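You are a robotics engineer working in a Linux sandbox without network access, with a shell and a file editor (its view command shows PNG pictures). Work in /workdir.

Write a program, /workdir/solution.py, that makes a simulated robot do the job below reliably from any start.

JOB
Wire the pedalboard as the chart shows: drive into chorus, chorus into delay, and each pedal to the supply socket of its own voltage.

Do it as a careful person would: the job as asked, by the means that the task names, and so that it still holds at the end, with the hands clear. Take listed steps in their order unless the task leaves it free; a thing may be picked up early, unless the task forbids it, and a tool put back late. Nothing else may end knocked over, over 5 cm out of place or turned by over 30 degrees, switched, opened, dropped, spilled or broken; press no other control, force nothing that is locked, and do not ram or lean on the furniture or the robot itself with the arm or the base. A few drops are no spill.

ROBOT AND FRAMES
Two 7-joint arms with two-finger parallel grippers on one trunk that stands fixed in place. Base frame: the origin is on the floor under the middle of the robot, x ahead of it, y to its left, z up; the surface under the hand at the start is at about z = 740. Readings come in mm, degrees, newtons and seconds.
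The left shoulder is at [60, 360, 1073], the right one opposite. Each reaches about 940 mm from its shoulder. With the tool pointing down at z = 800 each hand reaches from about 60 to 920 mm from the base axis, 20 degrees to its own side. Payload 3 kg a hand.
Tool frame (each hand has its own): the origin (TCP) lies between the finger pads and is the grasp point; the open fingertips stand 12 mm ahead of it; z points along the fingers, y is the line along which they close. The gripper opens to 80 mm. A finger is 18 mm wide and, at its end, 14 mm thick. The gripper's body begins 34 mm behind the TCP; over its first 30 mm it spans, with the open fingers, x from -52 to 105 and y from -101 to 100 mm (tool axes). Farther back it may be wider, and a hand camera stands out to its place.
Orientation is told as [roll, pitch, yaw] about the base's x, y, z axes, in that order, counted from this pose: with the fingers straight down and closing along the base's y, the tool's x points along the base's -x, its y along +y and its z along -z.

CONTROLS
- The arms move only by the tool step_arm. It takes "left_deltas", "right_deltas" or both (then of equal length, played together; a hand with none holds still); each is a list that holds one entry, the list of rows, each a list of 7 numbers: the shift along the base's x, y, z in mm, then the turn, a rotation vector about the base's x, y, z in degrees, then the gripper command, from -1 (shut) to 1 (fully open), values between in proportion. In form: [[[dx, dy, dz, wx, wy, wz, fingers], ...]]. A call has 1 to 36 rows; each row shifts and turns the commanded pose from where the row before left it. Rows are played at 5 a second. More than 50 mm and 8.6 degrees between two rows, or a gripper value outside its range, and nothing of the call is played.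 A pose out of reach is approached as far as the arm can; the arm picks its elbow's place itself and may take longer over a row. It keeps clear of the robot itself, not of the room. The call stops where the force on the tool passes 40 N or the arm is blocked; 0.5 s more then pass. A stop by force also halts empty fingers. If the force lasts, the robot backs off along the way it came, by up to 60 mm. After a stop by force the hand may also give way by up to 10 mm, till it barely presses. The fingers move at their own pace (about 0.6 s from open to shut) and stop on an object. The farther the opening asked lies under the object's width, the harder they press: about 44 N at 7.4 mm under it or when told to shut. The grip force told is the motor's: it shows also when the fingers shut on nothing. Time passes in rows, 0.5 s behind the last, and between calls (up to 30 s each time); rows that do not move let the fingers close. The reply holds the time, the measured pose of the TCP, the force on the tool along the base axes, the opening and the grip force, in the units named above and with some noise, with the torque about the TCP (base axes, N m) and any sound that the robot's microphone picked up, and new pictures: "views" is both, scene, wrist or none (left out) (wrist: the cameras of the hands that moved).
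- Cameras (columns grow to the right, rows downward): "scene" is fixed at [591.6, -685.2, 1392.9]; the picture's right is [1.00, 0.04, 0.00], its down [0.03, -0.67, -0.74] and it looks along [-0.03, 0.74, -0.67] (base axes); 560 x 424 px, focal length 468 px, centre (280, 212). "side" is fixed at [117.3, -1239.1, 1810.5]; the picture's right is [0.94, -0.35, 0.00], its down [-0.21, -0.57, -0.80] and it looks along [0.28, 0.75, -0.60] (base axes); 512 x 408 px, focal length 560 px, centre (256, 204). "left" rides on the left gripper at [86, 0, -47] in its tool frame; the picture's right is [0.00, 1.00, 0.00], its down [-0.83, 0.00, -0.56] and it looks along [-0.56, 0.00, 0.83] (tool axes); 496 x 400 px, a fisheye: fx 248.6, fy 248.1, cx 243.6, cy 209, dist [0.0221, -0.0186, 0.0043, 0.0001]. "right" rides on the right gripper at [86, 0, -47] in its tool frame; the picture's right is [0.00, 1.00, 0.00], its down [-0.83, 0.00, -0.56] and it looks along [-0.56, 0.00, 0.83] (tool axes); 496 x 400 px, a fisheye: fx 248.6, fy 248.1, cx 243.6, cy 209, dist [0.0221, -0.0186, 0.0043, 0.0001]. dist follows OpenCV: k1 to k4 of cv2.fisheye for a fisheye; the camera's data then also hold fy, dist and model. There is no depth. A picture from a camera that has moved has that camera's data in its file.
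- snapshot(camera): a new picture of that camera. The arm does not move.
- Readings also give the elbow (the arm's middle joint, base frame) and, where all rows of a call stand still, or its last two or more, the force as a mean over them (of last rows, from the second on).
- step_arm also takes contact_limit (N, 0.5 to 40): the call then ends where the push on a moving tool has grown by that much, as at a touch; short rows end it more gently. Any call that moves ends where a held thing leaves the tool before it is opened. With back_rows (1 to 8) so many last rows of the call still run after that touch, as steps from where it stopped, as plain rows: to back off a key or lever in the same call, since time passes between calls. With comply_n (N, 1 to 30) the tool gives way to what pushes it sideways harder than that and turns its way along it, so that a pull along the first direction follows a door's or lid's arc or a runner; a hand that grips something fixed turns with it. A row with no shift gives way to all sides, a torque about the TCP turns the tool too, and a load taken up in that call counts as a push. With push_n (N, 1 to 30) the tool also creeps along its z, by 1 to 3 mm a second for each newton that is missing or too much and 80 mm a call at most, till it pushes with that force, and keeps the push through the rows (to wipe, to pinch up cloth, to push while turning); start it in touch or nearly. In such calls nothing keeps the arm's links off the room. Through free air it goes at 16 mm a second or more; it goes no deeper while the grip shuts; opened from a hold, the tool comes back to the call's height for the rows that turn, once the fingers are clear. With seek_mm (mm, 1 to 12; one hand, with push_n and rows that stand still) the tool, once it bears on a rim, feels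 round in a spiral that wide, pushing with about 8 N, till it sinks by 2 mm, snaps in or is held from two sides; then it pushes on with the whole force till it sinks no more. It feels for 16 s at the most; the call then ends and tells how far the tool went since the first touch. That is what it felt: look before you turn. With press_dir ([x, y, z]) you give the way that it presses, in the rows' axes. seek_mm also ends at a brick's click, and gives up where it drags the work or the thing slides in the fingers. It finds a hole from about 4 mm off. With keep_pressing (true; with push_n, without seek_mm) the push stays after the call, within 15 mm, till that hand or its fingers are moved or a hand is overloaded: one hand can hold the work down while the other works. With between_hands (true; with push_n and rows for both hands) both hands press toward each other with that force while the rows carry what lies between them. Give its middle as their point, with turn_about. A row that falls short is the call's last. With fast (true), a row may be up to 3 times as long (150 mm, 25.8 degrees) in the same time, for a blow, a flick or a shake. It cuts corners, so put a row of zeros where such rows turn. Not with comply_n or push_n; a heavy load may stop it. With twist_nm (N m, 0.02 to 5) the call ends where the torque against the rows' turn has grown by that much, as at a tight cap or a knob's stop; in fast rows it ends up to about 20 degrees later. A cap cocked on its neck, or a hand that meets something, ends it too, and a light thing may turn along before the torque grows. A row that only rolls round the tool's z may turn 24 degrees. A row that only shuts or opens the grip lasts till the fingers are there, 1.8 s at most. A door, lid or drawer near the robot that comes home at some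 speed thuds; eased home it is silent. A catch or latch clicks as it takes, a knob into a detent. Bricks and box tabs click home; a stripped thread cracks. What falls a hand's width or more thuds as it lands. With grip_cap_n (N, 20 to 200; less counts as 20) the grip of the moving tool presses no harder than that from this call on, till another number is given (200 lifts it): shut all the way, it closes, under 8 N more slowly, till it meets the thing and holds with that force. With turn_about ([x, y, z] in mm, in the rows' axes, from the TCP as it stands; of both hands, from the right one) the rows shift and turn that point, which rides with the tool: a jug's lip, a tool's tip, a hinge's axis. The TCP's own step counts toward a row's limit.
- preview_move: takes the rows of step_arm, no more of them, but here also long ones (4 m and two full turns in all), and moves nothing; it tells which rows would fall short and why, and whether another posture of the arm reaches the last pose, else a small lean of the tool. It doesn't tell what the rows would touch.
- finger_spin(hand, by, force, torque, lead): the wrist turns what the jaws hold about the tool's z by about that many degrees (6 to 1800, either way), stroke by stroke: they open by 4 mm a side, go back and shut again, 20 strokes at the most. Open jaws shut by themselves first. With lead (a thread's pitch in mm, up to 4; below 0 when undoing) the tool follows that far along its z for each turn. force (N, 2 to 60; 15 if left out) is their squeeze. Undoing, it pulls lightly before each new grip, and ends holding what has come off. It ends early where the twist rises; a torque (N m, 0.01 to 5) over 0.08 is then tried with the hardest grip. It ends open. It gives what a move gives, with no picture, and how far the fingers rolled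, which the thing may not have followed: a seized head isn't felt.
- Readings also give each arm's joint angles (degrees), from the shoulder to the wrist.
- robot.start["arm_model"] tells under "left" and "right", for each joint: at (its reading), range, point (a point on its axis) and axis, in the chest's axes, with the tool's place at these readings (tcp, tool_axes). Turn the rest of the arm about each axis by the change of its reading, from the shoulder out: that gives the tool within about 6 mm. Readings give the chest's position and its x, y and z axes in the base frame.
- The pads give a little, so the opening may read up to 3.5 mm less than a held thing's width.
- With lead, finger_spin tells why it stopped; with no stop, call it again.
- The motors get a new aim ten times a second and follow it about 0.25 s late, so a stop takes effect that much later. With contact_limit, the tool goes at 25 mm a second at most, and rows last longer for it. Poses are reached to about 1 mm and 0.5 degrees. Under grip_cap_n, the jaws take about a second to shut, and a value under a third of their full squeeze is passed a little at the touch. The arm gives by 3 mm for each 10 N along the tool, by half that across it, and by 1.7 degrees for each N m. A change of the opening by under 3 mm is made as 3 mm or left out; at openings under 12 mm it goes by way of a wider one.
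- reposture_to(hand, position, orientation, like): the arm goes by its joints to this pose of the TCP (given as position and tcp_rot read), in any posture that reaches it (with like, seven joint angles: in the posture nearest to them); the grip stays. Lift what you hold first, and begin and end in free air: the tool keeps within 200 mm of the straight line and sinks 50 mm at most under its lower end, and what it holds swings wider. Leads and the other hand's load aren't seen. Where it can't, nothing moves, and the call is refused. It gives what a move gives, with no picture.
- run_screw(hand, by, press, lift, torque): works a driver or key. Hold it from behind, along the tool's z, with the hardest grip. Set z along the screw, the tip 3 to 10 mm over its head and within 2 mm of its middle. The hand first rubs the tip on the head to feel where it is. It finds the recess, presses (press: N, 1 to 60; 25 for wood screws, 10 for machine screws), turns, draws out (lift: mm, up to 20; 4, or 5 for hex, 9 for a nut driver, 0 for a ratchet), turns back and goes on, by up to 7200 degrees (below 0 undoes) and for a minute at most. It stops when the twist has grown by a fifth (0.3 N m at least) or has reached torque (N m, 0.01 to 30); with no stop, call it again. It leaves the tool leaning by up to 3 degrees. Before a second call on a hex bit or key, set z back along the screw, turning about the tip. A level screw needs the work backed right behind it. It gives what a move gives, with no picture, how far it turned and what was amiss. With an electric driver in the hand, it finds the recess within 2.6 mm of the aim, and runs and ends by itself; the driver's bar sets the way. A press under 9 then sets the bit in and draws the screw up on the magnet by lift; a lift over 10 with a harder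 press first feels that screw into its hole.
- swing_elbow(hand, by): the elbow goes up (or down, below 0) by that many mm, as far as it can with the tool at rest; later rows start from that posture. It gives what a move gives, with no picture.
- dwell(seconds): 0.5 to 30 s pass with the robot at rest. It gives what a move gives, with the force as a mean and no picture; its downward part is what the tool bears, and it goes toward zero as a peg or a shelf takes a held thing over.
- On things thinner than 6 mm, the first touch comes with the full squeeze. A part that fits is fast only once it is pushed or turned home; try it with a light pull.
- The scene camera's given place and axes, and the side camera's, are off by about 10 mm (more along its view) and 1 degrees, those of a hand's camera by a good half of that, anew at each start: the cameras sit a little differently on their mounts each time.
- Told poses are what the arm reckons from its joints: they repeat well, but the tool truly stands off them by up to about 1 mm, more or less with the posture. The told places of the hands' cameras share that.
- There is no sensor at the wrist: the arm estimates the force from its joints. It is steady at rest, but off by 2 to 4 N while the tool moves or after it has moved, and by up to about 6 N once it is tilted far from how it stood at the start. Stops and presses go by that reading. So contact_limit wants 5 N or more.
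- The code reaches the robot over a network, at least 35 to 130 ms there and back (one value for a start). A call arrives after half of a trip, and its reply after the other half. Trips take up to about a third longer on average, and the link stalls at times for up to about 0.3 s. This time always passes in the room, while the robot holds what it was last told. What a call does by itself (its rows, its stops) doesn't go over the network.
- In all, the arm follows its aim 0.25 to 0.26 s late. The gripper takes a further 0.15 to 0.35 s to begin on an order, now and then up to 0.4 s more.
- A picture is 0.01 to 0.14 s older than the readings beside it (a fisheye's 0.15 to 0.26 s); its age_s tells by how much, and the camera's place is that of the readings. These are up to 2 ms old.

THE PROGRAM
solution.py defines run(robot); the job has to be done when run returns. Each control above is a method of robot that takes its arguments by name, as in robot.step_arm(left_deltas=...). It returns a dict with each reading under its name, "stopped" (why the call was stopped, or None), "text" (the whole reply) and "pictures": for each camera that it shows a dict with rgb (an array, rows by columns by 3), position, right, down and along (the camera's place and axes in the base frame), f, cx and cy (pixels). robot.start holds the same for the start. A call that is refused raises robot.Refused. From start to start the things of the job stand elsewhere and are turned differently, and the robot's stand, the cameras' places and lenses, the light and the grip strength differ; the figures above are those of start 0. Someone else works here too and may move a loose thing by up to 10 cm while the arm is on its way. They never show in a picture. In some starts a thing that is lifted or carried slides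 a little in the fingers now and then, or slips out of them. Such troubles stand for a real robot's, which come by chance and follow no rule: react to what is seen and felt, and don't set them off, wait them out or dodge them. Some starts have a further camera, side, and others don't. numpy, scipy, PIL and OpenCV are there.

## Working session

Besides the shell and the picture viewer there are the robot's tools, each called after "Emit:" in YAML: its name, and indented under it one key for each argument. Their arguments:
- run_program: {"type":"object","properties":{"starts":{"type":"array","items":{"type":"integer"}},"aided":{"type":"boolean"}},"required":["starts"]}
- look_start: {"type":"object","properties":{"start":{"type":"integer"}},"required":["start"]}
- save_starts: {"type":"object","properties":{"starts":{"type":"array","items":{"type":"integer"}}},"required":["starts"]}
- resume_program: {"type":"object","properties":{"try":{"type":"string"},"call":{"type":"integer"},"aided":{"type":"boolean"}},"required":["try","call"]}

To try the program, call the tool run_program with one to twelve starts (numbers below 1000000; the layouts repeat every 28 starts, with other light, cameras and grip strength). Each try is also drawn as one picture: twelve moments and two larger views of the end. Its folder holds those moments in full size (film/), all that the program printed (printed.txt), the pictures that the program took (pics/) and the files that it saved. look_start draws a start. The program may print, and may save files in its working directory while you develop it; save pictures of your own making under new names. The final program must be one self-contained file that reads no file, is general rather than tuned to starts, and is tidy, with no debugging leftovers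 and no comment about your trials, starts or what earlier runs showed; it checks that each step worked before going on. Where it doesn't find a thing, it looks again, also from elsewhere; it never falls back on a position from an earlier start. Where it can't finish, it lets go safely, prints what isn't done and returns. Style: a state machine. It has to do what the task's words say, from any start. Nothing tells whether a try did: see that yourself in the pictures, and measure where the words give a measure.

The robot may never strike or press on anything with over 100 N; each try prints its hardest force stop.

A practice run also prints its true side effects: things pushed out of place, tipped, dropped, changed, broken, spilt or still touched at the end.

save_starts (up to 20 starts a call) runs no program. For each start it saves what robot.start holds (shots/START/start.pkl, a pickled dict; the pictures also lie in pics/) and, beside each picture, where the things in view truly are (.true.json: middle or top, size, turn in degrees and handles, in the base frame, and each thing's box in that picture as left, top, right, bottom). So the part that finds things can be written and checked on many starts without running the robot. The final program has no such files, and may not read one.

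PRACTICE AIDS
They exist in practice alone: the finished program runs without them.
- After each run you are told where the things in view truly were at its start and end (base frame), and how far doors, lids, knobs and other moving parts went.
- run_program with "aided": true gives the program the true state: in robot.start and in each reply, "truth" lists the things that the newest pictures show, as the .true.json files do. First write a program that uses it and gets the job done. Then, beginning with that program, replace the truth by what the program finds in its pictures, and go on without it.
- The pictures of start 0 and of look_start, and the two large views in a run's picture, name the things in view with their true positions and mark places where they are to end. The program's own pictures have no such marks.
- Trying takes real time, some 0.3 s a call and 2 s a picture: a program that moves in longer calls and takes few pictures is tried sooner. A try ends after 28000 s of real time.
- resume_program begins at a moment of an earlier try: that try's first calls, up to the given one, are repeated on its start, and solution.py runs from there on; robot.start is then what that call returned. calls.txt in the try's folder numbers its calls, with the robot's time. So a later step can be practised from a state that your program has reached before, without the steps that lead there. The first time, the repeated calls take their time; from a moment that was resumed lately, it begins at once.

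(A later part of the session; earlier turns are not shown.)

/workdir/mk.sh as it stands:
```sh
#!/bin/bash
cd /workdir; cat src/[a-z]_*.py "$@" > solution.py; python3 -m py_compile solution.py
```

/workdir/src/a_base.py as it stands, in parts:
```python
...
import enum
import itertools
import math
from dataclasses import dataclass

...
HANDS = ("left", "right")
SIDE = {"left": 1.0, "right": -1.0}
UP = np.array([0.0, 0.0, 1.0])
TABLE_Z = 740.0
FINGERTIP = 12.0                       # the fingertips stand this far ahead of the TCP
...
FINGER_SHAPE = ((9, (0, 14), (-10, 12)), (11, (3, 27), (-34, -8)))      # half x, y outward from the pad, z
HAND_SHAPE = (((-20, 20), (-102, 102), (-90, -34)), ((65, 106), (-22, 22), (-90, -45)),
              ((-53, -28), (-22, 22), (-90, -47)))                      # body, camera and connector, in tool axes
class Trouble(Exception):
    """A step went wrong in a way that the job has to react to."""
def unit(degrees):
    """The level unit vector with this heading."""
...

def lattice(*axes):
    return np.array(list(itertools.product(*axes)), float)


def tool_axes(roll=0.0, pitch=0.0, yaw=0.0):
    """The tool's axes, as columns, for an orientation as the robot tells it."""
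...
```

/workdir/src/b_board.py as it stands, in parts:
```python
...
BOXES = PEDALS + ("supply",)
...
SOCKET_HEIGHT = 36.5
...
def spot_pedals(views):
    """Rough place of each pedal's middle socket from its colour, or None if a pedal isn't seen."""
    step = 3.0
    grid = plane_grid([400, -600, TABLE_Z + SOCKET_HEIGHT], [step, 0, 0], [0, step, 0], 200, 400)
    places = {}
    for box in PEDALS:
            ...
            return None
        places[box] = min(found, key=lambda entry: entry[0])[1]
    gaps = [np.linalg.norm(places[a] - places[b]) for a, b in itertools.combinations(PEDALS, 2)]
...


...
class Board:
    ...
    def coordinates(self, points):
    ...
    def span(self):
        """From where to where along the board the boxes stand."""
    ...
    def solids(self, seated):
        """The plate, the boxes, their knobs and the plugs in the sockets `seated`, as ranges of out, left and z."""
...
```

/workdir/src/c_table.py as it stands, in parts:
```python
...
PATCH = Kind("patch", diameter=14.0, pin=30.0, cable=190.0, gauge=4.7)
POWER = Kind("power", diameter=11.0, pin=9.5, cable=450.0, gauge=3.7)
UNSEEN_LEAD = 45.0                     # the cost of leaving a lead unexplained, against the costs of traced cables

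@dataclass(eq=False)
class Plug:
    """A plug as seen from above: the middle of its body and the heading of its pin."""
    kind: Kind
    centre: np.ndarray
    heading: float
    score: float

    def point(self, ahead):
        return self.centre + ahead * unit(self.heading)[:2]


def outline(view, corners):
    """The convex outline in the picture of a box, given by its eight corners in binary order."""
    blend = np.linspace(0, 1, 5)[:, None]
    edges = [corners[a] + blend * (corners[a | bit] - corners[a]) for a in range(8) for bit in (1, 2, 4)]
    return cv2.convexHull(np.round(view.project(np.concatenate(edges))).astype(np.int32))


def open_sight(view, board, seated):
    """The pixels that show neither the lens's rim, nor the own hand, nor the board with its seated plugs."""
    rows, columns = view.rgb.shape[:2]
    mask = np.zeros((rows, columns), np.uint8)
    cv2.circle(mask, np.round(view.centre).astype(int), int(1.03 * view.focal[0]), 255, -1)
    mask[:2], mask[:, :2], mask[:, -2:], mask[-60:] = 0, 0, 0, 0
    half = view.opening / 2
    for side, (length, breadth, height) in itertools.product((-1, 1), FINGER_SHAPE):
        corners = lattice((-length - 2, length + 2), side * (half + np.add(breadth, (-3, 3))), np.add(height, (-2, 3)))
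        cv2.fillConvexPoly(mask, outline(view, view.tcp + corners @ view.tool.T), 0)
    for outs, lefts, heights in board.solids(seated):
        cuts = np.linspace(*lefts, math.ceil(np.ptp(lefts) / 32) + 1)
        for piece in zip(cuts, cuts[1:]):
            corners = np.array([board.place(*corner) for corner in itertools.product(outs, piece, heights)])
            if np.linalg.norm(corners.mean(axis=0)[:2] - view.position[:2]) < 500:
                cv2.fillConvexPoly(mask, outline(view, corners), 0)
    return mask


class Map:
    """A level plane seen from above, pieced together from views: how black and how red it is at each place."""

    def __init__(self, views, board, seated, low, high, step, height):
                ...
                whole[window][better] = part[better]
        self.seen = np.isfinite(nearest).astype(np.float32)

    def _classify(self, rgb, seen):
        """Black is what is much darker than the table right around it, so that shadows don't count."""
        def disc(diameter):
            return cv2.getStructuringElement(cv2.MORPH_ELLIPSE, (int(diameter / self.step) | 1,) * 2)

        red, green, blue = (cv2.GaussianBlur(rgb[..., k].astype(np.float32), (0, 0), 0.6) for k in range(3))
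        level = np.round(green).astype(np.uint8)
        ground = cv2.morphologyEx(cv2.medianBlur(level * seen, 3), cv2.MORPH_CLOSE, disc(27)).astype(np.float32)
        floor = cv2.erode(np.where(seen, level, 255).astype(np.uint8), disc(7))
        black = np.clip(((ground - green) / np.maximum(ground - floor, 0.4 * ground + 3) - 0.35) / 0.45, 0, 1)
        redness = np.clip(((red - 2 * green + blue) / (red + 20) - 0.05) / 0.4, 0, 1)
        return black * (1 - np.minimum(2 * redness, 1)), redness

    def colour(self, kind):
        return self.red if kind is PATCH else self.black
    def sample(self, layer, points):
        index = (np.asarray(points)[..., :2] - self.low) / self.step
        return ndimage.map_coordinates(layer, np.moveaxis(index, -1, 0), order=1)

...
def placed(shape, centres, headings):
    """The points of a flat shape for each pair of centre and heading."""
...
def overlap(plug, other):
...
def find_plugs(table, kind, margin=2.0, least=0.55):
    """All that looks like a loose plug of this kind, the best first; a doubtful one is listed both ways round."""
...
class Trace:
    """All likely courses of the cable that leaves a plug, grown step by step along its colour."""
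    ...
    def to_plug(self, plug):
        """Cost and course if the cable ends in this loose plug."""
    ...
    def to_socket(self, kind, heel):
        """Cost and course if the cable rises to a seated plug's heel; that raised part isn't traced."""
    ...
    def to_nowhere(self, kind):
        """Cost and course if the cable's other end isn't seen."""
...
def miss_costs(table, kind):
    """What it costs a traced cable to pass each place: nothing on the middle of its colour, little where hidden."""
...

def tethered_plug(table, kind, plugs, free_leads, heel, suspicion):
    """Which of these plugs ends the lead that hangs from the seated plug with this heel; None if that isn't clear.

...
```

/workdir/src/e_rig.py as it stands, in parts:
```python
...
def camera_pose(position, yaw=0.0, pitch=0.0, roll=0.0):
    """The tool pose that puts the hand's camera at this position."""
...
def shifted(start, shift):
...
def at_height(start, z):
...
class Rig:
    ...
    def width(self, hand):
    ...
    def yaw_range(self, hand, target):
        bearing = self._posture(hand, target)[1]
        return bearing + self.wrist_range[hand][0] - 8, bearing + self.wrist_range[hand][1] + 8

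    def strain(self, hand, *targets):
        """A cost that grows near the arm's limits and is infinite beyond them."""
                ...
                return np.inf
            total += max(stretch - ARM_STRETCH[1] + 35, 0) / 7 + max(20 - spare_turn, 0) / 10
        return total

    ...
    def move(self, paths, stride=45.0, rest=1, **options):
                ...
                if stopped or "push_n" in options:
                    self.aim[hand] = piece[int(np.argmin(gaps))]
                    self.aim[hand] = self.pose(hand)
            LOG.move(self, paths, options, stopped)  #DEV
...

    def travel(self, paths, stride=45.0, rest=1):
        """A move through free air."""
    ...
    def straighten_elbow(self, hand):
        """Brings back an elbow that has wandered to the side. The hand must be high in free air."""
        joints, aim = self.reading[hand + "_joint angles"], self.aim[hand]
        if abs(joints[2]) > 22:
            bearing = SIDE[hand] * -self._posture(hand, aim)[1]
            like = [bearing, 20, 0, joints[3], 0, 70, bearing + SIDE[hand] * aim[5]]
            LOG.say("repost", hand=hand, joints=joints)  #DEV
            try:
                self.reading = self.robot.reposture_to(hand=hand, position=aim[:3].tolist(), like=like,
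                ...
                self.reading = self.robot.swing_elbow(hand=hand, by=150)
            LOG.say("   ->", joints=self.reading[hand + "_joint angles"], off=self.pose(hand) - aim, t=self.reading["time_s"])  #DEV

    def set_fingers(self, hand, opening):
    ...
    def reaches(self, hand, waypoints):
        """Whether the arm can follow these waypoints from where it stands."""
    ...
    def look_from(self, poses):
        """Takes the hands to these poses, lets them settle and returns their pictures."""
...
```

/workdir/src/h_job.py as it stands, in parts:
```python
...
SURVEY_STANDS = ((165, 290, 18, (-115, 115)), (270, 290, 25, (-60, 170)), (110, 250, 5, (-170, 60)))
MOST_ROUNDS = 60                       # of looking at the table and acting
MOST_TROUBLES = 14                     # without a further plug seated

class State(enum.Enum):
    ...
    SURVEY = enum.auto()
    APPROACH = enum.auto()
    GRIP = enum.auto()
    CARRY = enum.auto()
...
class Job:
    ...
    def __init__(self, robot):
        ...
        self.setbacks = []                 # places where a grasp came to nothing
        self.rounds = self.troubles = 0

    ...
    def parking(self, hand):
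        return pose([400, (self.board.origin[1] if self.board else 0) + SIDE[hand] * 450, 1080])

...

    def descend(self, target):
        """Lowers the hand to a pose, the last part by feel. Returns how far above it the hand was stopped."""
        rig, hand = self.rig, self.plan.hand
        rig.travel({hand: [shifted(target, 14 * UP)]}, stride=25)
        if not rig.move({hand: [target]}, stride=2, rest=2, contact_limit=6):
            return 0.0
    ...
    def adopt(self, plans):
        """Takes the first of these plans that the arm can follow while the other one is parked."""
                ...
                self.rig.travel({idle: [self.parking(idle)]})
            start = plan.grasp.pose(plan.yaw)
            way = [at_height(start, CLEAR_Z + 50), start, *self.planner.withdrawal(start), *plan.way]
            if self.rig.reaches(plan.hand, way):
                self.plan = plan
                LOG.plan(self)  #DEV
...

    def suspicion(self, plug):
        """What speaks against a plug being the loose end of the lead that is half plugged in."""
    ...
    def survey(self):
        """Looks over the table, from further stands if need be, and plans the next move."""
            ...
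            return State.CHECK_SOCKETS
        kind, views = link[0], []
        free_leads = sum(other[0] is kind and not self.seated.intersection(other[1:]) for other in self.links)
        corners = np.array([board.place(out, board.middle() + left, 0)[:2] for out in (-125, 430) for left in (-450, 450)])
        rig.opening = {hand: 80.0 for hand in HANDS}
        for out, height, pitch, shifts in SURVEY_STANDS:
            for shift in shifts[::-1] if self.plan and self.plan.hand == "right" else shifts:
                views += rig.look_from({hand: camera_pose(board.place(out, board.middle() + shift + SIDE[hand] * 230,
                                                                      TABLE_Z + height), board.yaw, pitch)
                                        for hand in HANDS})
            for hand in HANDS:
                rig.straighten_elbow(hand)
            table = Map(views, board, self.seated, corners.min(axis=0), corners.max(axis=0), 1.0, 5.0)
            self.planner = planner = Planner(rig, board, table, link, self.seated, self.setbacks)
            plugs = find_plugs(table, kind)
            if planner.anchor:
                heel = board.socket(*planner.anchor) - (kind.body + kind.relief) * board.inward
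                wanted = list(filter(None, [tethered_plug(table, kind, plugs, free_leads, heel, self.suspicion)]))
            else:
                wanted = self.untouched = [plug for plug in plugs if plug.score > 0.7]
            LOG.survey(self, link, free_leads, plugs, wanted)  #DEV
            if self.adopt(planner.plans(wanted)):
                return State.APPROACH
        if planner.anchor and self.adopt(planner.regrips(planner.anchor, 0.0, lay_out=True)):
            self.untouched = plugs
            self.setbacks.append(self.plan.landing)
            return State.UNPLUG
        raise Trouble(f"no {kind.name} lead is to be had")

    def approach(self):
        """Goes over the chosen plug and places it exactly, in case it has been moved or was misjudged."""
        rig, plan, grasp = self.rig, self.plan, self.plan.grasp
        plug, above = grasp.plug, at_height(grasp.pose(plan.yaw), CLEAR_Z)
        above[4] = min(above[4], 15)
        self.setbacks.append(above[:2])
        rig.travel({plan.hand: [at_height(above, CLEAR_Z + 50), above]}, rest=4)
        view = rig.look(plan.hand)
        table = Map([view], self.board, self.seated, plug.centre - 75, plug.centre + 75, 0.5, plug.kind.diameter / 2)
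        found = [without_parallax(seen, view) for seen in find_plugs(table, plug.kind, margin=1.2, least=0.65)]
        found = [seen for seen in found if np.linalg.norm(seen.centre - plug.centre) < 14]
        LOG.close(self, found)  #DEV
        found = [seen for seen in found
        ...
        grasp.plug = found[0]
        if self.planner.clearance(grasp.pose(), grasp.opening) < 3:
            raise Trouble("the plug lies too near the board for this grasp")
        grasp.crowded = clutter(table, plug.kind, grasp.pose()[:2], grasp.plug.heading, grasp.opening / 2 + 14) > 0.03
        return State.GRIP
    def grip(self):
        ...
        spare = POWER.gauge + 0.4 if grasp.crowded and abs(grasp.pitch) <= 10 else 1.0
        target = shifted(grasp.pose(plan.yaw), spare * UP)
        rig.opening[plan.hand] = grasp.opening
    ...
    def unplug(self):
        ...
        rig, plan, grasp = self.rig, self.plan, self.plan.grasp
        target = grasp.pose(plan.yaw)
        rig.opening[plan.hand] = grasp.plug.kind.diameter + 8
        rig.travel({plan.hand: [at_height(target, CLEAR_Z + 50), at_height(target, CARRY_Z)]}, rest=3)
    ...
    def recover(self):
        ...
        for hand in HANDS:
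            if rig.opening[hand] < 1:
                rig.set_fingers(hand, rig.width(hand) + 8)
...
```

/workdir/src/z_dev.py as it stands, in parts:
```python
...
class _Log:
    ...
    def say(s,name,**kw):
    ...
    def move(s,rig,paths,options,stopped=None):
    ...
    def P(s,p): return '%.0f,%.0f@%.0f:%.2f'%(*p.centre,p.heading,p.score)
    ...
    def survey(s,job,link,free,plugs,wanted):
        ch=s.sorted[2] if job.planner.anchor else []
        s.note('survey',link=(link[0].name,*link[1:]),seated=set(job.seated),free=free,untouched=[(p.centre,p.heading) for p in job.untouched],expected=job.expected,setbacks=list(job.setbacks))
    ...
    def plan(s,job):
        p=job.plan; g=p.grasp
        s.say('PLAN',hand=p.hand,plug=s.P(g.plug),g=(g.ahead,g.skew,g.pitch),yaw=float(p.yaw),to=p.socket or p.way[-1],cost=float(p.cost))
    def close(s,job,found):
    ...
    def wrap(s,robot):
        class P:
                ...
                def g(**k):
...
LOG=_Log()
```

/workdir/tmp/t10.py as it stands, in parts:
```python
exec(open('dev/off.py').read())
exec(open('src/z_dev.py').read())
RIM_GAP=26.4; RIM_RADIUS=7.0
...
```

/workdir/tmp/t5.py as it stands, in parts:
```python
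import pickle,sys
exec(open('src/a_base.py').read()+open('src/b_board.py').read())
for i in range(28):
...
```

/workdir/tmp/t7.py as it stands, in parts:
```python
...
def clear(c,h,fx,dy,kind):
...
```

View /workdir/tmp/o.png

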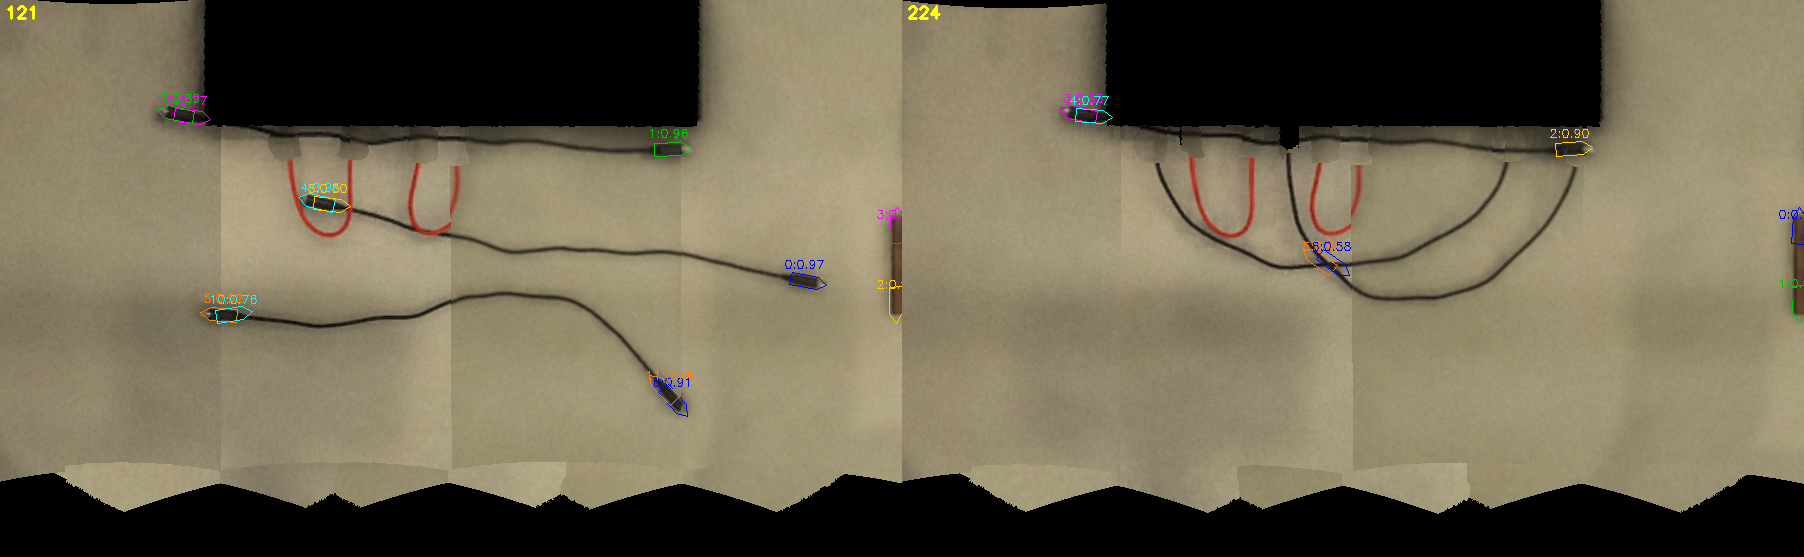

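View /workdir/runs/017_start2/film.png

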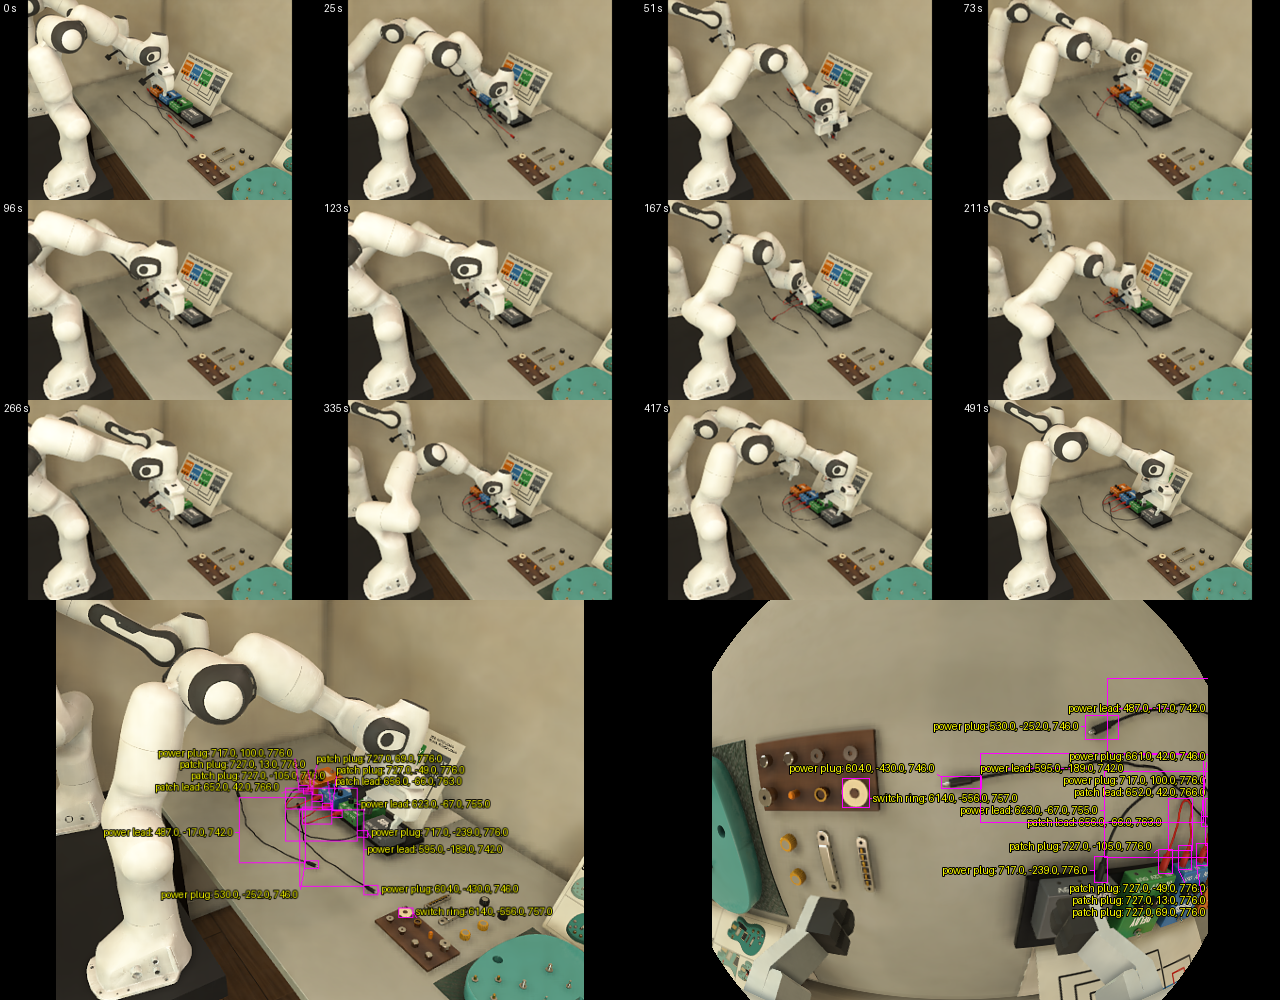

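```bash
cd /workdir && mkdir -p old/v017 && cp src/*.py old/v017/ && python3 - <<'E'
import re
def sub(f,a,b,n=1):
    s=open(f).read(); assert s.count(a)>=1,(f,a); assert n!=1 or s.count(a)==1,(f,a,s.count(a)); open(f,'w').write(s.replace(a,b))
f='src/c_table.py'
sub(f,'''        redness = np.clip(((red - 2 * green + blue) / (red + 20) - 0.05) / 0.4, 0, 1)
        return black * (1 - np.minimum(2 * redness, 1)), redness
''','''        redness = np.clip(((red - 2 * green + blue) / (red + 20) - 0.05) / 0.4, 0, 1)
        warmth = (red - green * (red[seen].sum() + 1) / (green[seen].sum() + 1)) / (red + 20)
        return black * np.clip(np.minimum(1 - 2 * redness, (0.22 - warmth) / 0.1), 0, 1), redness
''')
sub(f,'''        self.seen = np.isfinite(nearest).astype(np.float32)

    def _classify(self, rgb, seen):
        """Black is what is much darker than the table right around it, so that shadows don't count."""
        def disc(diameter):
            return cv2.getStructuringElement(cv2.MORPH_ELLIPSE, (int(diameter / self.step) | 1,) * 2)

''','''        self.seen = np.isfinite(nearest).astype(np.float32)
        self.covered = np.maximum(self.black, self.red)
        self.bulky = cv2.morphologyEx(self.covered, cv2.MORPH_OPEN, self._disc(7))

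    def _disc(self, diameter):
        return cv2.getStructuringElement(cv2.MORPH_ELLIPSE, (int(diameter / self.step) | 1,) * 2)

    def _classify(self, rgb, seen):
        """Black is what has no colour and is much darker than the table right around it, so that shadows don't count."""
''')
sub(f,"cv2.MORPH_CLOSE, disc(27))","cv2.MORPH_CLOSE, self._disc(27))")
sub(f,"np.uint8), disc(7))","np.uint8), self._disc(7))")
s=open(f).read()
i=s.index('def tethered_plug(')
s=s[:i]+'''@dataclass(eq=False)
class Lead:
    """A loose lead: those of its plugs that are seen, the course of its cable, and how ill all that fits the map."""
    plugs: tuple
    course: np.ndarray
    cost: float


class Tangle:
    """The loose plugs of one kind on a map, and the ways in which cables may join them."""

    def __init__(self, table, kind):
        self.kind, self.plugs = kind, find_plugs(table, kind)
        miss = miss_costs(table, kind)
        self.traces = traces = {plug: Trace(table, miss, plug) for plug in self.plugs}
        leads = [self._lead((plug,), *traces[plug].to_nowhere(kind), 35, 14) for plug in self.plugs]
        for a, b in itertools.combinations(self.plugs, 2):
            if np.linalg.norm(a.centre - b.centre) < kind.cable + 2 * kind.heel + 25 and not overlap(a, b):
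                leads.append(self._lead((a, b), *min(traces[a].to_plug(b), traces[b].to_plug(a), key=first), 50))
        self.leads = sorted((lead for lead in leads if lead.cost < UNSEEN_LEAD), key=lambda lead: lead.cost)[:40]

    @staticmethod
    def _lead(plugs, misfit, course, worst_misfit, extra=0.0):
        return Lead(plugs, course, sum(100 * (0.85 - plug.score) for plug in plugs) + min(misfit, worst_misfit) + extra)

    def explain(self, count, taken=(), start=0):
        """The least cost of so many loose leads that share no plug with each other or with `taken`, and those leads."""
        best = (count * UNSEEN_LEAD, [])
        for number, lead in enumerate(self.leads[start:] if count else (), start):
            if not any(overlap(plug, other) for plug in lead.plugs for other in taken):
                cost, others = self.explain(count - 1, taken + lead.plugs, number + 1)
                best = min(best, (lead.cost + cost, [lead] + others), key=first)
        return best

    def tethered_plug(self, heel, loose_leads, suspicion):
        """The plug that ends the lead which hangs from the seated plug with this heel; None if that isn't clear.

        The other plugs have to be explained as the ends of `loose_leads` further leads. `suspicion` is an extra cost of
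        taking a plug for the tethered one.
        """
        choices = [(UNSEEN_LEAD + self.explain(loose_leads)[0], None)]
        for plug in self.plugs:
            lead = self._lead((plug,), *self.traces[plug].to_socket(self.kind, heel), 35, suspicion(plug))
            choices.append((lead.cost + self.explain(loose_leads, (plug,))[0], plug))
        choices.sort(key=first)
        LOG.choices = choices  #DEV
        least, best = choices[0]
        rivals = [cost for cost, plug in choices[1:] if not (plug and best and overlap(plug, best))]
        return best if min(rivals, default=np.inf) > least + 8 else None
'''
open(f,'w').write(s)
sub(f,'''        return ndimage.map_coordinates(layer, np.moveaxis(index, -1, 0), order=1)''','''        return ndimage.map_coordinates(layer, np.moveaxis(index, -1, 0), order=1, cval=0.4)''')
f='src/a_base.py'
sub(f,'''def lattice(*axes):''','''def first(entry):
    return entry[0]


def lattice(*axes):''')
f='src/b_board.py'
sub(f,'key=lambda entry: entry[0]','key=first')
f='src/f_survey.py'
sub(f,'key=lambda entry: entry[0]','key=first')
E
grep -n "first" src/c_table.py src/e_rig.py src/g_plan.py src/b_board.py | head -50
```

```text
src/c_table.py:77:            first = np.clip((view.position[:2] - 400 - self.low) / step, 0, shape - 1).astype(int)
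src/c_table.py:78:            last = np.clip((view.position[:2] + 400 - self.low) / step, first + 1, shape).astype(int)
src/c_table.py:79:            window = np.s_[first[0]:last[0], first[1]:last[1]]
src/c_table.py:80:            grid = plane_grid([*(self.low + first * step), TABLE_Z + height], [step, 0, 0], [0, step, 0],
src/c_table.py:81:                              *(last - first))
src/c_table.py:161:    """All that looks like a loose plug of this kind, the best first; a doubtful one is listed both ways round."""
src/c_table.py:286:                leads.append(self._lead((a, b), *min(traces[a].to_plug(b), traces[b].to_plug(a), key=first), 50))
src/c_table.py:299:                best = min(best, (lead.cost + cost, [lead] + others), key=first)
src/c_table.py:312:        choices.sort(key=first)
src/e_rig.py:98:        for first in range(0, length - 1, 36):
src/e_rig.py:99:            pieces = {hand: trace[first:first + 37] for hand, trace in traces.items()}
src/g_plan.py:91:    def side(self, first):
src/g_plan.py:93:        return math.copysign(1, self.left(self.other(first)) - self.left(first))
src/g_plan.py:129:    def second_yaw(self, first, heading):
src/g_plan.py:131:        middle = self.board.yaw + 135 * self.side(first)
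src/g_plan.py:134:    def second_way(self, first, start):
src/g_plan.py:136:        side, way = self.side(first), []
src/g_plan.py:139:            place = self.board.place(max(37 + radius, OPEN_GROUND), self.left(first) + side * (radius + 15), CARRY_Z)
src/g_plan.py:141:        return way + [self.front(self.other(first), start[4])]
src/g_plan.py:143:    def second_cost(self, first, hand, grasp):
src/g_plan.py:144:        target = grasp.pose(self.second_yaw(first, grasp.plug.heading))
src/g_plan.py:145:        return (self.socket_strain(hand, self.other(first), grasp.pitch)
src/g_plan.py:146:                + self.rig.strain(hand, target, *self.second_way(first, target)[:-1]))
src/g_plan.py:212:        """Plans for these plugs, the best first: straight into a socket, or else to a better place on the table."""
src/b_board.py:38:        places[box] = min(found, key=first)[1]
src/b_board.py:153:    first_offsets = np.array([board.offsets[box] for box in BOXES])
src/b_board.py:170:                               (x[15:] - first_offsets) / 500])
src/b_board.py:172:    x = np.concatenate([mounts["left"], mounts["right"], [0, 0, board.yaw], first_offsets])
```

```bash
cd /workdir && sed -i 's/key=first/key=by_cost/g; s/^def first(entry):/def by_cost(entry):/' src/*.py && cat > tmp/ed.py <<'E'
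def sub(f,a,b,n=1):
    f='/workdir/src/'+f
    s=open(f).read(); assert s.count(a)>=1,(f,a); assert n!=1 or s.count(a)==1,(f,a,s.count(a)); open(f,'w').write(s.replace(a,b))
def between(f,a,b,new):
    f='/workdir/src/'+f
    s=open(f).read(); assert s.count(a)==1,(f,a,s.count(a)); i=s.index(a); j=s.index(b,i) if b else len(s); open(f,'w').write(s[:i]+new+s[j:])
E
python3 - <<'E'
exec(open('tmp/ed.py').read())
f='e_rig.py'
sub(f,"return bearing + self.wrist_range[hand][0] - 8, bearing + self.wrist_range[hand][1] + 8","return bearing + self.wrist_range[hand][0] + 3, bearing + self.wrist_range[hand][1] - 3")
sub(f,"max(20 - spare_turn, 0) / 10","max(25 - spare_turn, 0) / 6")
sub(f,"if abs(joints[2]) > 22:","if abs(joints[2]) > 11:")
sub(f,'''            LOG.say("repost", hand=hand, joints=joints)  #DEV
''','')
sub(f,'''            LOG.say("   ->", joints=self.reading[hand + "_joint angles"], off=self.pose(hand) - aim, t=self.reading["time_s"])  #DEV
''','''            if abs(joints[2]) > 30 or abs(self.reading[hand + "_joint angles"][2]) > 9: LOG.say("repost", hand=hand, a=joints, b=self.reading[hand + "_joint angles"])  #DEV
''')
sub(f,'''                    self.aim[hand] = piece[int(np.argmin(gaps))]
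''','''                    self.aim[hand] = piece[int(np.argmin(gaps))]       # for the winding of the yaw
''')
E
cat > src/g_plan.py <<'E'


# ---------------------------------------------------------------- choosing a grasp and a way

BODY_GRIP = -2.5                       # where a plug is held to be plugged in, from the middle of its body
CARRY_Z = TABLE_Z + 82.0               # the fingers pass over seated plugs
CLEAR_Z = TABLE_Z + 100.0              # the whole hand passes over the knobs
OPEN_GROUND = 150.0                    # from this far out the hand may turn freely at any height
WORK_WIDTH = 425.0                     # to either side of the board's middle; other things may lie beyond
RELAYING_COST = 22.0                   # of an extra move, against the costs of awkward grasps and postures
WORST_COST = 60.0
RAKE_PITCH = -20.0
RAKE_NEAREST = 17.5                    # how near to the boxes' faces the raking fingers come down


@functools.lru_cache(maxsize=None)
def hand_points(opening):
    """Points all over the lower parts of the hand, in tool axes."""
    def fill(*ranges):
        return lattice(*(np.linspace(a, b, math.ceil(abs(b - a) / 11) + 1) for a, b in ranges))

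    fingers = [fill((-length, length), side * (opening / 2 + np.array(breadth)), height)
               for side in (-1, 1) for length, breadth, height in FINGER_SHAPE]
    return np.concatenate(fingers + [fill(x, y, (z[1] - 22, z[1])) for x, y, z in HAND_SHAPE])


def clearance(board, seated, target, opening):
    """How near the hand comes to the board, its seated plugs, the chart behind it or what lies beyond the work area."""
    low, high = board.span()
    middle = board.middle()
    bounds = np.array(board.solids(seated) + [((-400, -145), (low - 40, high + 40), (TABLE_Z, TABLE_Z + 300)),
                                              ((-400, 600), (middle - 999, middle - WORK_WIDTH), (TABLE_Z, TABLE_Z + 25))])
    points = target[:3] + hand_points(opening) @ tool_axes(*target[3:]).T
    points = np.column_stack([*board.coordinates(points), points[:, 2]])
    gaps = np.maximum(bounds[:, None, :, 0] - points, points - bounds[:, None, :, 1])
    gaps[..., 2] = points[:, 2] - bounds[:, None, 2, 1]
    return float(np.linalg.norm(np.maximum(gaps, 0), axis=-1).min())


def fingertips_down(place, yaw, pitch, z=TABLE_Z):
    """The pose over this place at which the fingertips' lowest edge is at height z."""
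    lean = math.radians(abs(pitch))
    return pose([*place[:2], z + FINGERTIP * math.cos(lean) + 9 * math.sin(lean)], yaw, pitch)


@dataclass
class Grasp:
    """A way to take a plug: how far toward its tip, how far off its heading, and with what lean of the hand."""
    plug: Plug
    ahead: float = BODY_GRIP
    skew: float = 0.0
    pitch: float = 0.0
    raised: float = 0.0                # how far above the table the plug is
    crowded: bool = False              # whether a cable lies where a finger comes down

    @property
    def direct(self):
        """Whether the plug can go into a socket as it is held."""
        return self.ahead == BODY_GRIP and abs(self.skew) <= 12 and -10 <= self.pitch <= 0

    @property
    def thickness(self):
        return self.plug.kind.diameter if self.ahead < self.plug.kind.body / 2 + 9 else 6.0

    @property
    def opening(self):
        skew = math.radians(abs(self.skew))
        return (self.thickness + 11) / math.cos(skew) + 18 * math.tan(skew)

    def pose(self, near_yaw=0.0):
        """The pose with the fingertips level with the plug's underside, wound the way that is nearest to `near_yaw`."""
        yaw = near_yaw + wrap(self.plug.heading + self.skew - near_yaw)
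        return fingertips_down(self.plug.point(self.ahead), yaw, self.pitch, TABLE_Z + self.raised)

    def awkwardness(self):
        return abs(self.pitch) / 7 + abs(self.skew) / 6 + abs(self.ahead - BODY_GRIP) / 5

    def underfoot(self, table, layer):
        """The share of the ground where the fingers come down that this layer of the map covers."""
        sides = self.opening / 2 + np.linspace(0, 14, 8)
        prints = lattice(np.linspace(-10, 10, 7), np.concatenate([sides, -sides]))
        return float(table.sample(layer, placed(prints, self.plug.point(self.ahead), self.plug.heading + self.skew)).mean())


def grasps(plug):
    return [Grasp(plug, *way) for way in itertools.product((BODY_GRIP, 6, 13, 26, 36), (0, -12, 12, -25, 25),
                                                           (0, -10, -20, 15, 30, 42)) if way[0] < plug.kind.nose - 7]


def hemmed_in(board, lead):
    """Whether a lead lies so close along the board that the hand couldn't take it once other plugs are seated."""
    sockets = list(itertools.product(BOXES, range(3)))
    return not any(grasp.awkwardness() < 11 and clearance(board, sockets, grasp.pose(), grasp.opening) > 10
                   for plug in lead.plugs for grasp in grasps(plug))


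def clutter(table, centres, reach):
    """How much lies around these places; plugs count for more than cables."""
    around = lattice(*[np.linspace(-reach, reach, 21)] * 2)
    points = np.asarray(centres)[..., None, :2] + around[np.hypot(*around.T) <= reach]
    return table.sample(table.covered, points).mean(axis=-1) + 3 * table.sample(table.bulky, points).mean(axis=-1)


@dataclass
class Plan:
    """Which hand goes to which pose, how it takes a plug there, and the way that it then goes.

    With no socket the plug is only laid elsewhere; with no grasp the fingers rake.
    """
    cost: float
    hand: str
    grasp: Grasp
    start: np.ndarray
    way: list
    socket: tuple = None
    landing: np.ndarray = None         # where the lead's other plug should come to lie


class Planner:
    """Finds the next move for one link, given the table as last seen and the sockets that are taken."""

    def __init__(self, rig, board, table, link, seated, setbacks):
        self.rig, self.board, self.table, self.seated, self.setbacks = rig, board, table, seated, setbacks
        self.kind, *self.sockets = link
        self.anchor = next((socket for socket in self.sockets if socket in seated), None)
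        self.layings = {}

    def other(self, socket):
        return self.sockets[1 - self.sockets.index(socket)]

    def side(self, first):
        """1 if the link's other socket lies to the left of this one, else -1."""
        return math.copysign(1, self.board.left(self.other(first)) - self.board.left(first))

    def setbacks_near(self, place, radius):
        return sum(np.linalg.norm(setback - place[:2]) < radius for setback in self.setbacks)

    def grasp_cost(self, grasp):
        """The cost of what is in the way of a grasp, and of earlier failures with it."""
        room = clearance(self.board, self.seated, grasp.pose(), grasp.opening)
        if room < 5:
            return np.inf
        return (max(14 - room, 0) + 45 * grasp.underfoot(self.table, self.table.covered)
                + 250 * grasp.underfoot(self.table, self.table.bulky)
                + 6 * self.setbacks_near(grasp.pose(), 10) + 12 * self.setbacks_near(grasp.plug.centre, 40))

    def front(self, socket, pitch):
        """The pose at carrying height from which a held plug is lowered in front of its socket."""
        return pose(self.board.place(self.kind.nose + 14, self.board.left(socket), CARRY_Z), self.board.yaw, pitch)

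    def socket_strain(self, hand, socket, pitch):
        """A patch plug may lie tipped, which the hand makes up for by leaning."""
        home = self.board.place(self.kind.body / 2, self.board.left(socket), TABLE_Z + SOCKET_HEIGHT + 8)
        return self.rig.strain(hand, pose(home, self.board.yaw, pitch + (7 if self.kind is PATCH else 0)))

    def course(self, socket, turn, length):
        """Place and heading of a cable `length` from its seated plug, if it bends by `turn` to the left of the board."""
        steps = (np.arange(40) + 0.5) * length / 40
        headings = self.board.yaw + 180 - turn * np.minimum(steps / min(0.6 * self.kind.cable, 260), 1)
        start = self.board.place(self.kind.body + self.kind.relief, self.board.left(socket), TABLE_Z)
        return start + sum(map(unit, headings)) * length / 40, headings[-1]

    def second_start(self, first, grasp):
        """The grasp's pose, so wound that the lead's second plug swings round to its socket without a loop."""
        return grasp.pose(self.board.yaw + 135 * self.side(first))

    def second_way(self, first, start):
        """From above the lead's second plug round to the front of its socket, with slack in the cable."""
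        board, side, way = self.board, self.side(first), []
        if side * (start[5] - board.yaw) > 120:
            radius = 0.9 * self.kind.cable / (math.pi / 2)
            place = board.place(max(37 + radius, OPEN_GROUND), board.left(first) + side * (radius + 15), CARRY_Z)
            way.append(pose(place, board.yaw + 90 * side, start[4]))
        return way + [self.front(self.other(first), start[4])]

    def second_cost(self, first, hand, grasp):
        start = self.second_start(first, grasp)
        return (self.socket_strain(hand, self.other(first), grasp.pitch)
                + self.rig.strain(hand, start, *self.second_way(first, start)[:-1]))

    def laying(self, hand, socket, pitch):
        """The best way to hoist a lead by one plug and lay it out toward this socket: cost, way, other plug's place."""
        if (hand, socket, pitch) in self.layings:
            return self.layings[hand, socket, pitch]
        kind, best = self.kind, (np.inf, None, None)
        for turn in self.side(socket) * np.array([15, 30, 45, 60, 75, 90]):
            landing, heading = self.course(socket, turn, kind.cable + kind.heel)
            out, left = self.board.coordinates(landing)
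            if not OPEN_GROUND + 15 < out < 360 or abs(left - self.board.middle()) > WORK_WIDTH - 75:
                continue
            way = []
            for share in np.linspace(1, 0.2, 5):
                place, along = self.course(socket, turn, share * (kind.cable - 65))
                height = CARRY_Z + (kind.cable + kind.nose - 35) * share ** 1.3
                target = pose(place + (height - TABLE_Z) * UP, along - 180, pitch)
                target[5] = np.clip(target[5], *np.add(self.rig.yaw_range(hand, target), (25, -25)))
                way.append(target)
            second = min(self.second_cost(socket, other, Grasp(Plug(kind, landing[:2], heading + error, 1), pitch=lean))
                         + abs(lean) / 7 for other in HANDS for lean in (0, -10)
                         for error in [12 * self.side(socket) * SIDE[other] * (SIDE[other] == self.side(socket))])
            cost = (self.rig.strain(hand, *way) / 3 + self.socket_strain(hand, socket, pitch) + min(second, 25)
                    + 25 * clutter(self.table, landing, 50) + max(230 - out, 0) / 30 + 6 * self.setbacks_near(landing, 30))
            if cost < best[0]:
                best = (cost, way + [self.front(socket, pitch)], landing[:2])
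        self.layings[hand, socket, pitch] = best
        return best

    def easiest_start(self, hand, grasp):
        return grasp.pose(np.mean(self.rig.yaw_range(hand, grasp.pose())))

    def insertions(self, grasp):
        """The plans that take a plug to a socket with this grasp, costed without the grasp itself."""
        for hand in HANDS:
            if self.anchor:
                start = self.second_start(self.anchor, grasp)
                yield Plan(self.second_cost(self.anchor, hand, grasp), hand, grasp, start,
                           self.second_way(self.anchor, start), self.other(self.anchor))
                continue
            start = self.easiest_start(hand, grasp)
            for socket in self.sockets:
                cost, way, landing = self.laying(hand, socket, grasp.pitch)
                yield Plan(cost + self.rig.strain(hand, start), hand, grasp, start, way, socket, landing)

    def resting_place(self, hand, grasp, start):
        """The pose at which to lay a held plug down, clear of other things and handy for its socket, or None."""
        board, kind = self.board, self.kind
        spots = lattice(np.arange(OPEN_GROUND, 340, 20), board.middle() + np.arange(-340, 341, 20), range(-100, 101, 25))
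        centres = board.origin[:2] - spots[:, :1] * board.inward[:2] + spots[:, 1:2] * board.along[:2]
        headings, shifts = start[5] + spots[:, 2], centres - start[:2]
        distances = np.linalg.norm(shifts, axis=1)
        costs = (distances / 60 + np.abs(spots[:, 2]) / 25 + np.maximum(-shifts @ unit(start[5])[:2], 0) / 60
                 + 60 * clutter(self.table, centres, 36) + 20 * (distances < 45))
        if self.anchor:
            out, aside = spots[:, 0] - kind.body - kind.relief, spots[:, 1] - board.left(self.anchor)
            natural = board.yaw + 180 - 1.6 * np.degrees(np.arctan2(aside, out))
            costs += np.abs(wrap(headings - natural)) / 8 + np.abs(np.hypot(out, aside) / kind.cable - 0.9) * 15
            costs[np.hypot(out, aside) > kind.cable] = np.inf
        for number in np.argsort(costs)[:400]:
            laid = Plug(kind, centres[number], wrap(headings[number]), 1.0)
            target = Grasp(laid, grasp.ahead, 0.0, grasp.pitch).pose(headings[number])
            if (np.isfinite(costs[number]) and self.rig.strain(hand, target) < 4
                    and any(plan.cost < 30 for lean in (0, -10) for plan in self.insertions(Grasp(laid, pitch=lean)))):
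                return target
        return None

    def plans(self, plugs):
        """Plans for these plugs, the best first: straight into a socket, or else to a better place on the table."""
        plans = []
        for plug in plugs:
            own = np.clip(self.board.coordinates(plug.centre)[0], 0, 300) / 100 + 30 * max(0.9 - plug.score, 0)
            for grasp in grasps(plug):
                cost = own + grasp.awkwardness() + self.grasp_cost(grasp)
                if cost > WORST_COST:
                    continue
                options = list(self.insertions(grasp)) if grasp.direct else []
                for hand in HANDS:
                    start = self.easiest_start(hand, grasp)
                    options.append(Plan(RELAYING_COST + self.rig.strain(hand, start), hand, grasp, start, []))
                plans += [replace(plan, cost=cost + plan.cost) for plan in options if cost + plan.cost < WORST_COST]
        for plan in sorted(plans, key=lambda plan: plan.cost)[:30]:
            if plan.socket is None:
                target = self.resting_place(plan.hand, plan.grasp, plan.start)
                if target is None:
                    continue
                plan.way = [at_height(target, CARRY_Z), target]
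            yield plan

    def regrips(self, socket, gap, lay_out):
        """Plans that take a plug which stands `gap` out of its socket, and put it back, after a new laying or at once."""
        board, kind, plans = self.board, self.kind, []
        plug = Plug(kind, board.place(kind.body / 2 + gap, board.left(socket), 0)[:2], board.yaw, 1.0)
        for hand, pitch in itertools.product(HANDS, (0, -10)):
            cost, way, landing = (self.laying(hand, socket, pitch) if lay_out else
                                  (self.socket_strain(hand, socket, pitch), [self.front(socket, pitch)], None))
            grasp = Grasp(plug, pitch=pitch, raised=SOCKET_HEIGHT - kind.diameter / 2)
            plans.append(Plan(cost + grasp.awkwardness(), hand, grasp, grasp.pose(), way, socket, landing))
        return sorted((plan for plan in plans if np.isfinite(plan.cost)), key=lambda plan: plan.cost)

    def rakings(self, leads):
        """Plans that put the shut fingers down on the board's side of a lead, near a plug, and draw it outward."""
        board, plans = self.board, []
        for lead in leads:
            kind, centres = lead.plugs[0].kind, np.array([plug.centre for plug in lead.plugs])
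            bodies = np.array([plug.point(ahead) for plug in lead.plugs for ahead in (-12, 0, 12)])
            points = np.concatenate([bodies, lead.course])
            outs, lefts = board.coordinates(points)
            edges = outs - np.repeat([kind.diameter / 2, kind.gauge / 2], [len(bodies), len(lead.course)])
            for point, left in zip(points, lefts):
                gap = edges[np.abs(lefts - left) < 15].min() - RAKE_NEAREST
                out = RAKE_NEAREST + max(gap - 14, 0)
                stroke = max(OPEN_GROUND + 10 - out, 80)
                start = fingertips_down(board.place(out, left, 0), board.yaw, RAKE_PITCH, TABLE_Z + 1)
                end = shifted(start, stroke * (0.25 * np.sign(lefts.mean() - left) * board.along - board.inward))
                if out + stroke > 330 or min(clearance(board, self.seated, p, 0.0) for p in (start, end)) < 2:
                    continue
                cost = (max(10 - gap, 0) + abs(np.linalg.norm(centres - point, axis=1).min() - 50) / 15
                        + 3 * self.setbacks_near(start, 20))
                plans += [Plan(cost + self.rig.strain(hand, start, end), hand, None, start, [end]) for hand in HANDS]
        return sorted((plan for plan in plans if plan.cost < WORST_COST), key=lambda plan: plan.cost)

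    def withdrawal(self, start):
        """Up a little and straight away from the board, so that the cable comes out from under its edge."""
        out = self.board.coordinates(start[:3])[0]
        if out >= OPEN_GROUND - 20:
            return [at_height(start, CARRY_Z)]
        raised = at_height(start, max(start[2], TABLE_Z + 55))
        return [raised, at_height(shifted(raised, (out - OPEN_GROUND + 20) * self.board.inward), CARRY_Z)]
E
python3 - <<'E'
exec(open('tmp/ed.py').read())
sub('a_base.py','import itertools','import functools\nimport itertools')
sub('a_base.py','from dataclasses import dataclass','from dataclasses import dataclass, replace')
f='h_job.py'
sub(f,'''    APPROACH = enum.auto()
''','''    RAKE = enum.auto()
    APPROACH = enum.auto()
''')
sub(f,"return pose([400, (","return pose([440, (")
sub(f,'''    def descend(self, target):
        """Lowers the hand to a pose, the last part by feel. Returns how far above it the hand was stopped."""
        rig, hand = self.rig, self.plan.hand
        rig.travel({hand: [shifted(target, 14 * UP)]}, stride=25)
''','''    def descend(self, target, by_feel=14.0):
        """Lowers the hand to a pose, the last part by feel. Returns how far above it the hand was stopped."""
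        rig, hand = self.rig, self.plan.hand
        rig.travel({hand: [shifted(target, by_feel * UP)]}, stride=25)
''')
sub(f,'''            start = plan.grasp.pose(plan.yaw)
            way = [at_height(start, CLEAR_Z + 50), start, *self.planner.withdrawal(start), *plan.way]
            if self.rig.reaches(plan.hand, way):
''','''            if self.rig.reaches(plan.hand, [at_height(plan.start, CLEAR_Z + 50), plan.start, *plan.way]):
''')
between(f,'''        kind, views = link[0], []''','''    def approach(self):''','''        kind, views = link[0], []
        loose = {sort: sum(other[0] is sort and not self.seated.intersection(other[1:]) for other in self.links)
                 for sort in (PATCH, POWER)}
        corners = np.array([board.place(out, board.middle() + side * WORK_WIDTH, 0)[:2]
                            for out in (-125, 430) for side in (-1, 1)])
        rig.opening = {hand: 80.0 for hand in HANDS}
        for stand in SURVEY_STANDS:
            views += self.look_over_table(*stand)
            table = Map(views, board, self.seated, corners.min(axis=0), corners.max(axis=0), 1.0, 5.0)
            self.planner = planner = Planner(rig, board, table, link, self.seated, self.setbacks)
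            tangle = Tangle(table, kind)
            leads = tangle.explain(loose[kind])[1]
            if not self.seated and self.rakings < MOST_RAKINGS:
                hemmed = [lead for lead in leads + Tangle(table, POWER).explain(loose[POWER])[1] if hemmed_in(board, lead)]
                if self.adopt(planner.rakings(hemmed)):
                    LOG.survey(self, link, loose[kind], tangle.plugs, [p for lead in hemmed for p in lead.plugs])  #DEV
                    return State.RAKE
            if planner.anchor:
                heel = board.socket(*planner.anchor) - (kind.body + kind.relief) * board.inward
                wanted = list(filter(None, [tangle.tethered_plug(heel, loose[kind], self.suspicion)]))
            else:
                wanted = self.untouched = [plug for lead in leads for plug in lead.plugs]
            LOG.survey(self, link, loose[kind], tangle.plugs, wanted)  #DEV
            if self.adopt(planner.plans(wanted)):
                return State.APPROACH
        if planner.anchor and self.adopt(planner.regrips(planner.anchor, 0.0, lay_out=True)):
            self.untouched = tangle.plugs
            self.setbacks.append(self.plan.landing)
            return State.UNPLUG
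        if not planner.anchor and self.adopt(planner.rakings(leads)):
            return State.RAKE
        raise Trouble(f"no {kind.name} lead is to be had")

    def rake(self):
        """Draws a lead that can't be taken where it lies out into the open with the shut fingers."""
        rig, plan = self.rig, self.plan
        self.rakings += 1
        self.setbacks.append(plan.start[:2])
        rig.opening[plan.hand] = 1.0
        rig.travel({plan.hand: [at_height(plan.start, CLEAR_Z + 50), at_height(plan.start, CLEAR_Z)]}, rest=4)
        short = self.descend(plan.start, by_feel=30)
        LOG.say("rake", short=short, w=rig.width(plan.hand))  #DEV
        if short < PATCH.diameter + 1:
            rig.move({plan.hand: [shifted(plan.way[0], short * UP)]}, stride=5, contact_limit=12)
        rig.travel({plan.hand: [at_height(rig.aim[plan.hand], CLEAR_Z)]}, stride=20)
        return State.SURVEY

''')
sub(f,'''    def suspicion(self, plug):''','''    def look_over_table(self, out, height, pitch, shifts):
        rig, board, views = self.rig, self.board, []
        for shift in shifts[::-1] if self.plan and self.plan.hand == "right" else shifts:
            views += rig.look_from({hand: camera_pose(board.place(out, board.middle() + shift + SIDE[hand] * 230,
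                                                                  TABLE_Z + height), board.yaw, pitch) for hand in HANDS})
        for hand in HANDS:
            rig.straighten_elbow(hand)
        return views

    def suspicion(self, plug):''')
sub(f,"self.rounds = self.troubles = 0","self.rounds = self.troubles = self.rakings = 0")
sub(f,"MOST_TROUBLES = 14 ","MOST_RAKINGS = 5                       # before the first plug is seated\nMOST_TROUBLES = 14 ")
sub(f,"at_height(grasp.pose(plan.yaw), CLEAR_Z)","at_height(plan.start, CLEAR_Z)")
sub(f,"self.planner.clearance(grasp.pose(), grasp.opening) < 3","clearance(self.board, self.seated, grasp.pose(), grasp.opening) < 3")
sub(f,"grasp.crowded = clutter(table, plug.kind, grasp.pose()[:2], grasp.plug.heading, grasp.opening / 2 + 14) > 0.03","grasp.crowded = grasp.underfoot(table, table.covered) > 0.02")
sub(f,"shifted(grasp.pose(plan.yaw), spare * UP)","shifted(grasp.pose(plan.start[5]), spare * UP)")
sub(f,"        target = grasp.pose(plan.yaw)\n","        target = plan.start\n")
sub(f,"margin=1.2, least=0.65","margin=1.2, least=0.72")
sub(f,"if rig.opening[hand] < 1:","if rig.opening[hand] == 0:")
f='z_dev.py'
sub(f,"ch=s.sorted[2] if","ch=s.choices if")
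sub(f,"ch=s.choices if job.planner.anchor else []","ch=s.choices if job.planner.anchor else []")
sub(f,"""        s.say('PLAN',hand=p.hand,plug=s.P(g.plug),g=(g.ahead,g.skew,g.pitch),yaw=float(p.yaw),""","""        if g is None: return s.say('PLAN RAKE',hand=p.hand,a=p.start,b=p.way[0],cost=float(p.cost))
        s.say('PLAN',hand=p.hand,plug=s.P(g.plug),g=(g.ahead,g.skew,g.pitch),yaw=float(p.start[5]),""")
E
grep -n "plan.yaw" src/*.py; ./mk.sh; cat tmp/a7.py
```

```text
exec(open('/workdir/dev/off.py').read())
S=pickle.load(open('tmp/held.pkl','rb'))
if len(S)<15:
  for run in sorted(glob.glob('runs/017*')):
    for v in views(load(run[5:]),['insert']):
        tr=min([t for t in v.e['truth'] if t['name']=='patch plug'],key=lambda t:np.linalg.norm(np.array(t['centre'])-v.tcp))
        t=math.radians(tr['tilt']-90); ax=np.array([math.cos(t),0,math.sin(t)])
        S.append((v.e,(np.array(tr['centre'])-9.75*ax-v.tcp)@v.tool,tr['tilt']-90+v.e['pose'][4]))
  pickle.dump(S,open('tmp/held.pkl','wb'))
E=[];ims=[]
for k,(e,m,t) in enumerate(S):
    v=views([e])[0]; r=held_patch_plug(v); E.append([*(r[0]-m),r[1]-t,t,LOG.fit] if r else [np.nan]*6)
    if not abs(E[-1][3])<2.5:
        c=np.round(v.project(v.tcp+v.tool@[0,0,6])).astype(int); o=c-[45,55]
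        ims.append(cv2.resize(v.rgb[o[1]:o[1]+110,o[0]:o[0]+90,::-1],None,fx=3,fy=3,interpolation=cv2.INTER_CUBIC)); print(k,e['call'],np.array(E[-1]),m)
print(np.array(E).T[[0,2,3,5]]); mont(ims,'tmp/o.png',6)
```

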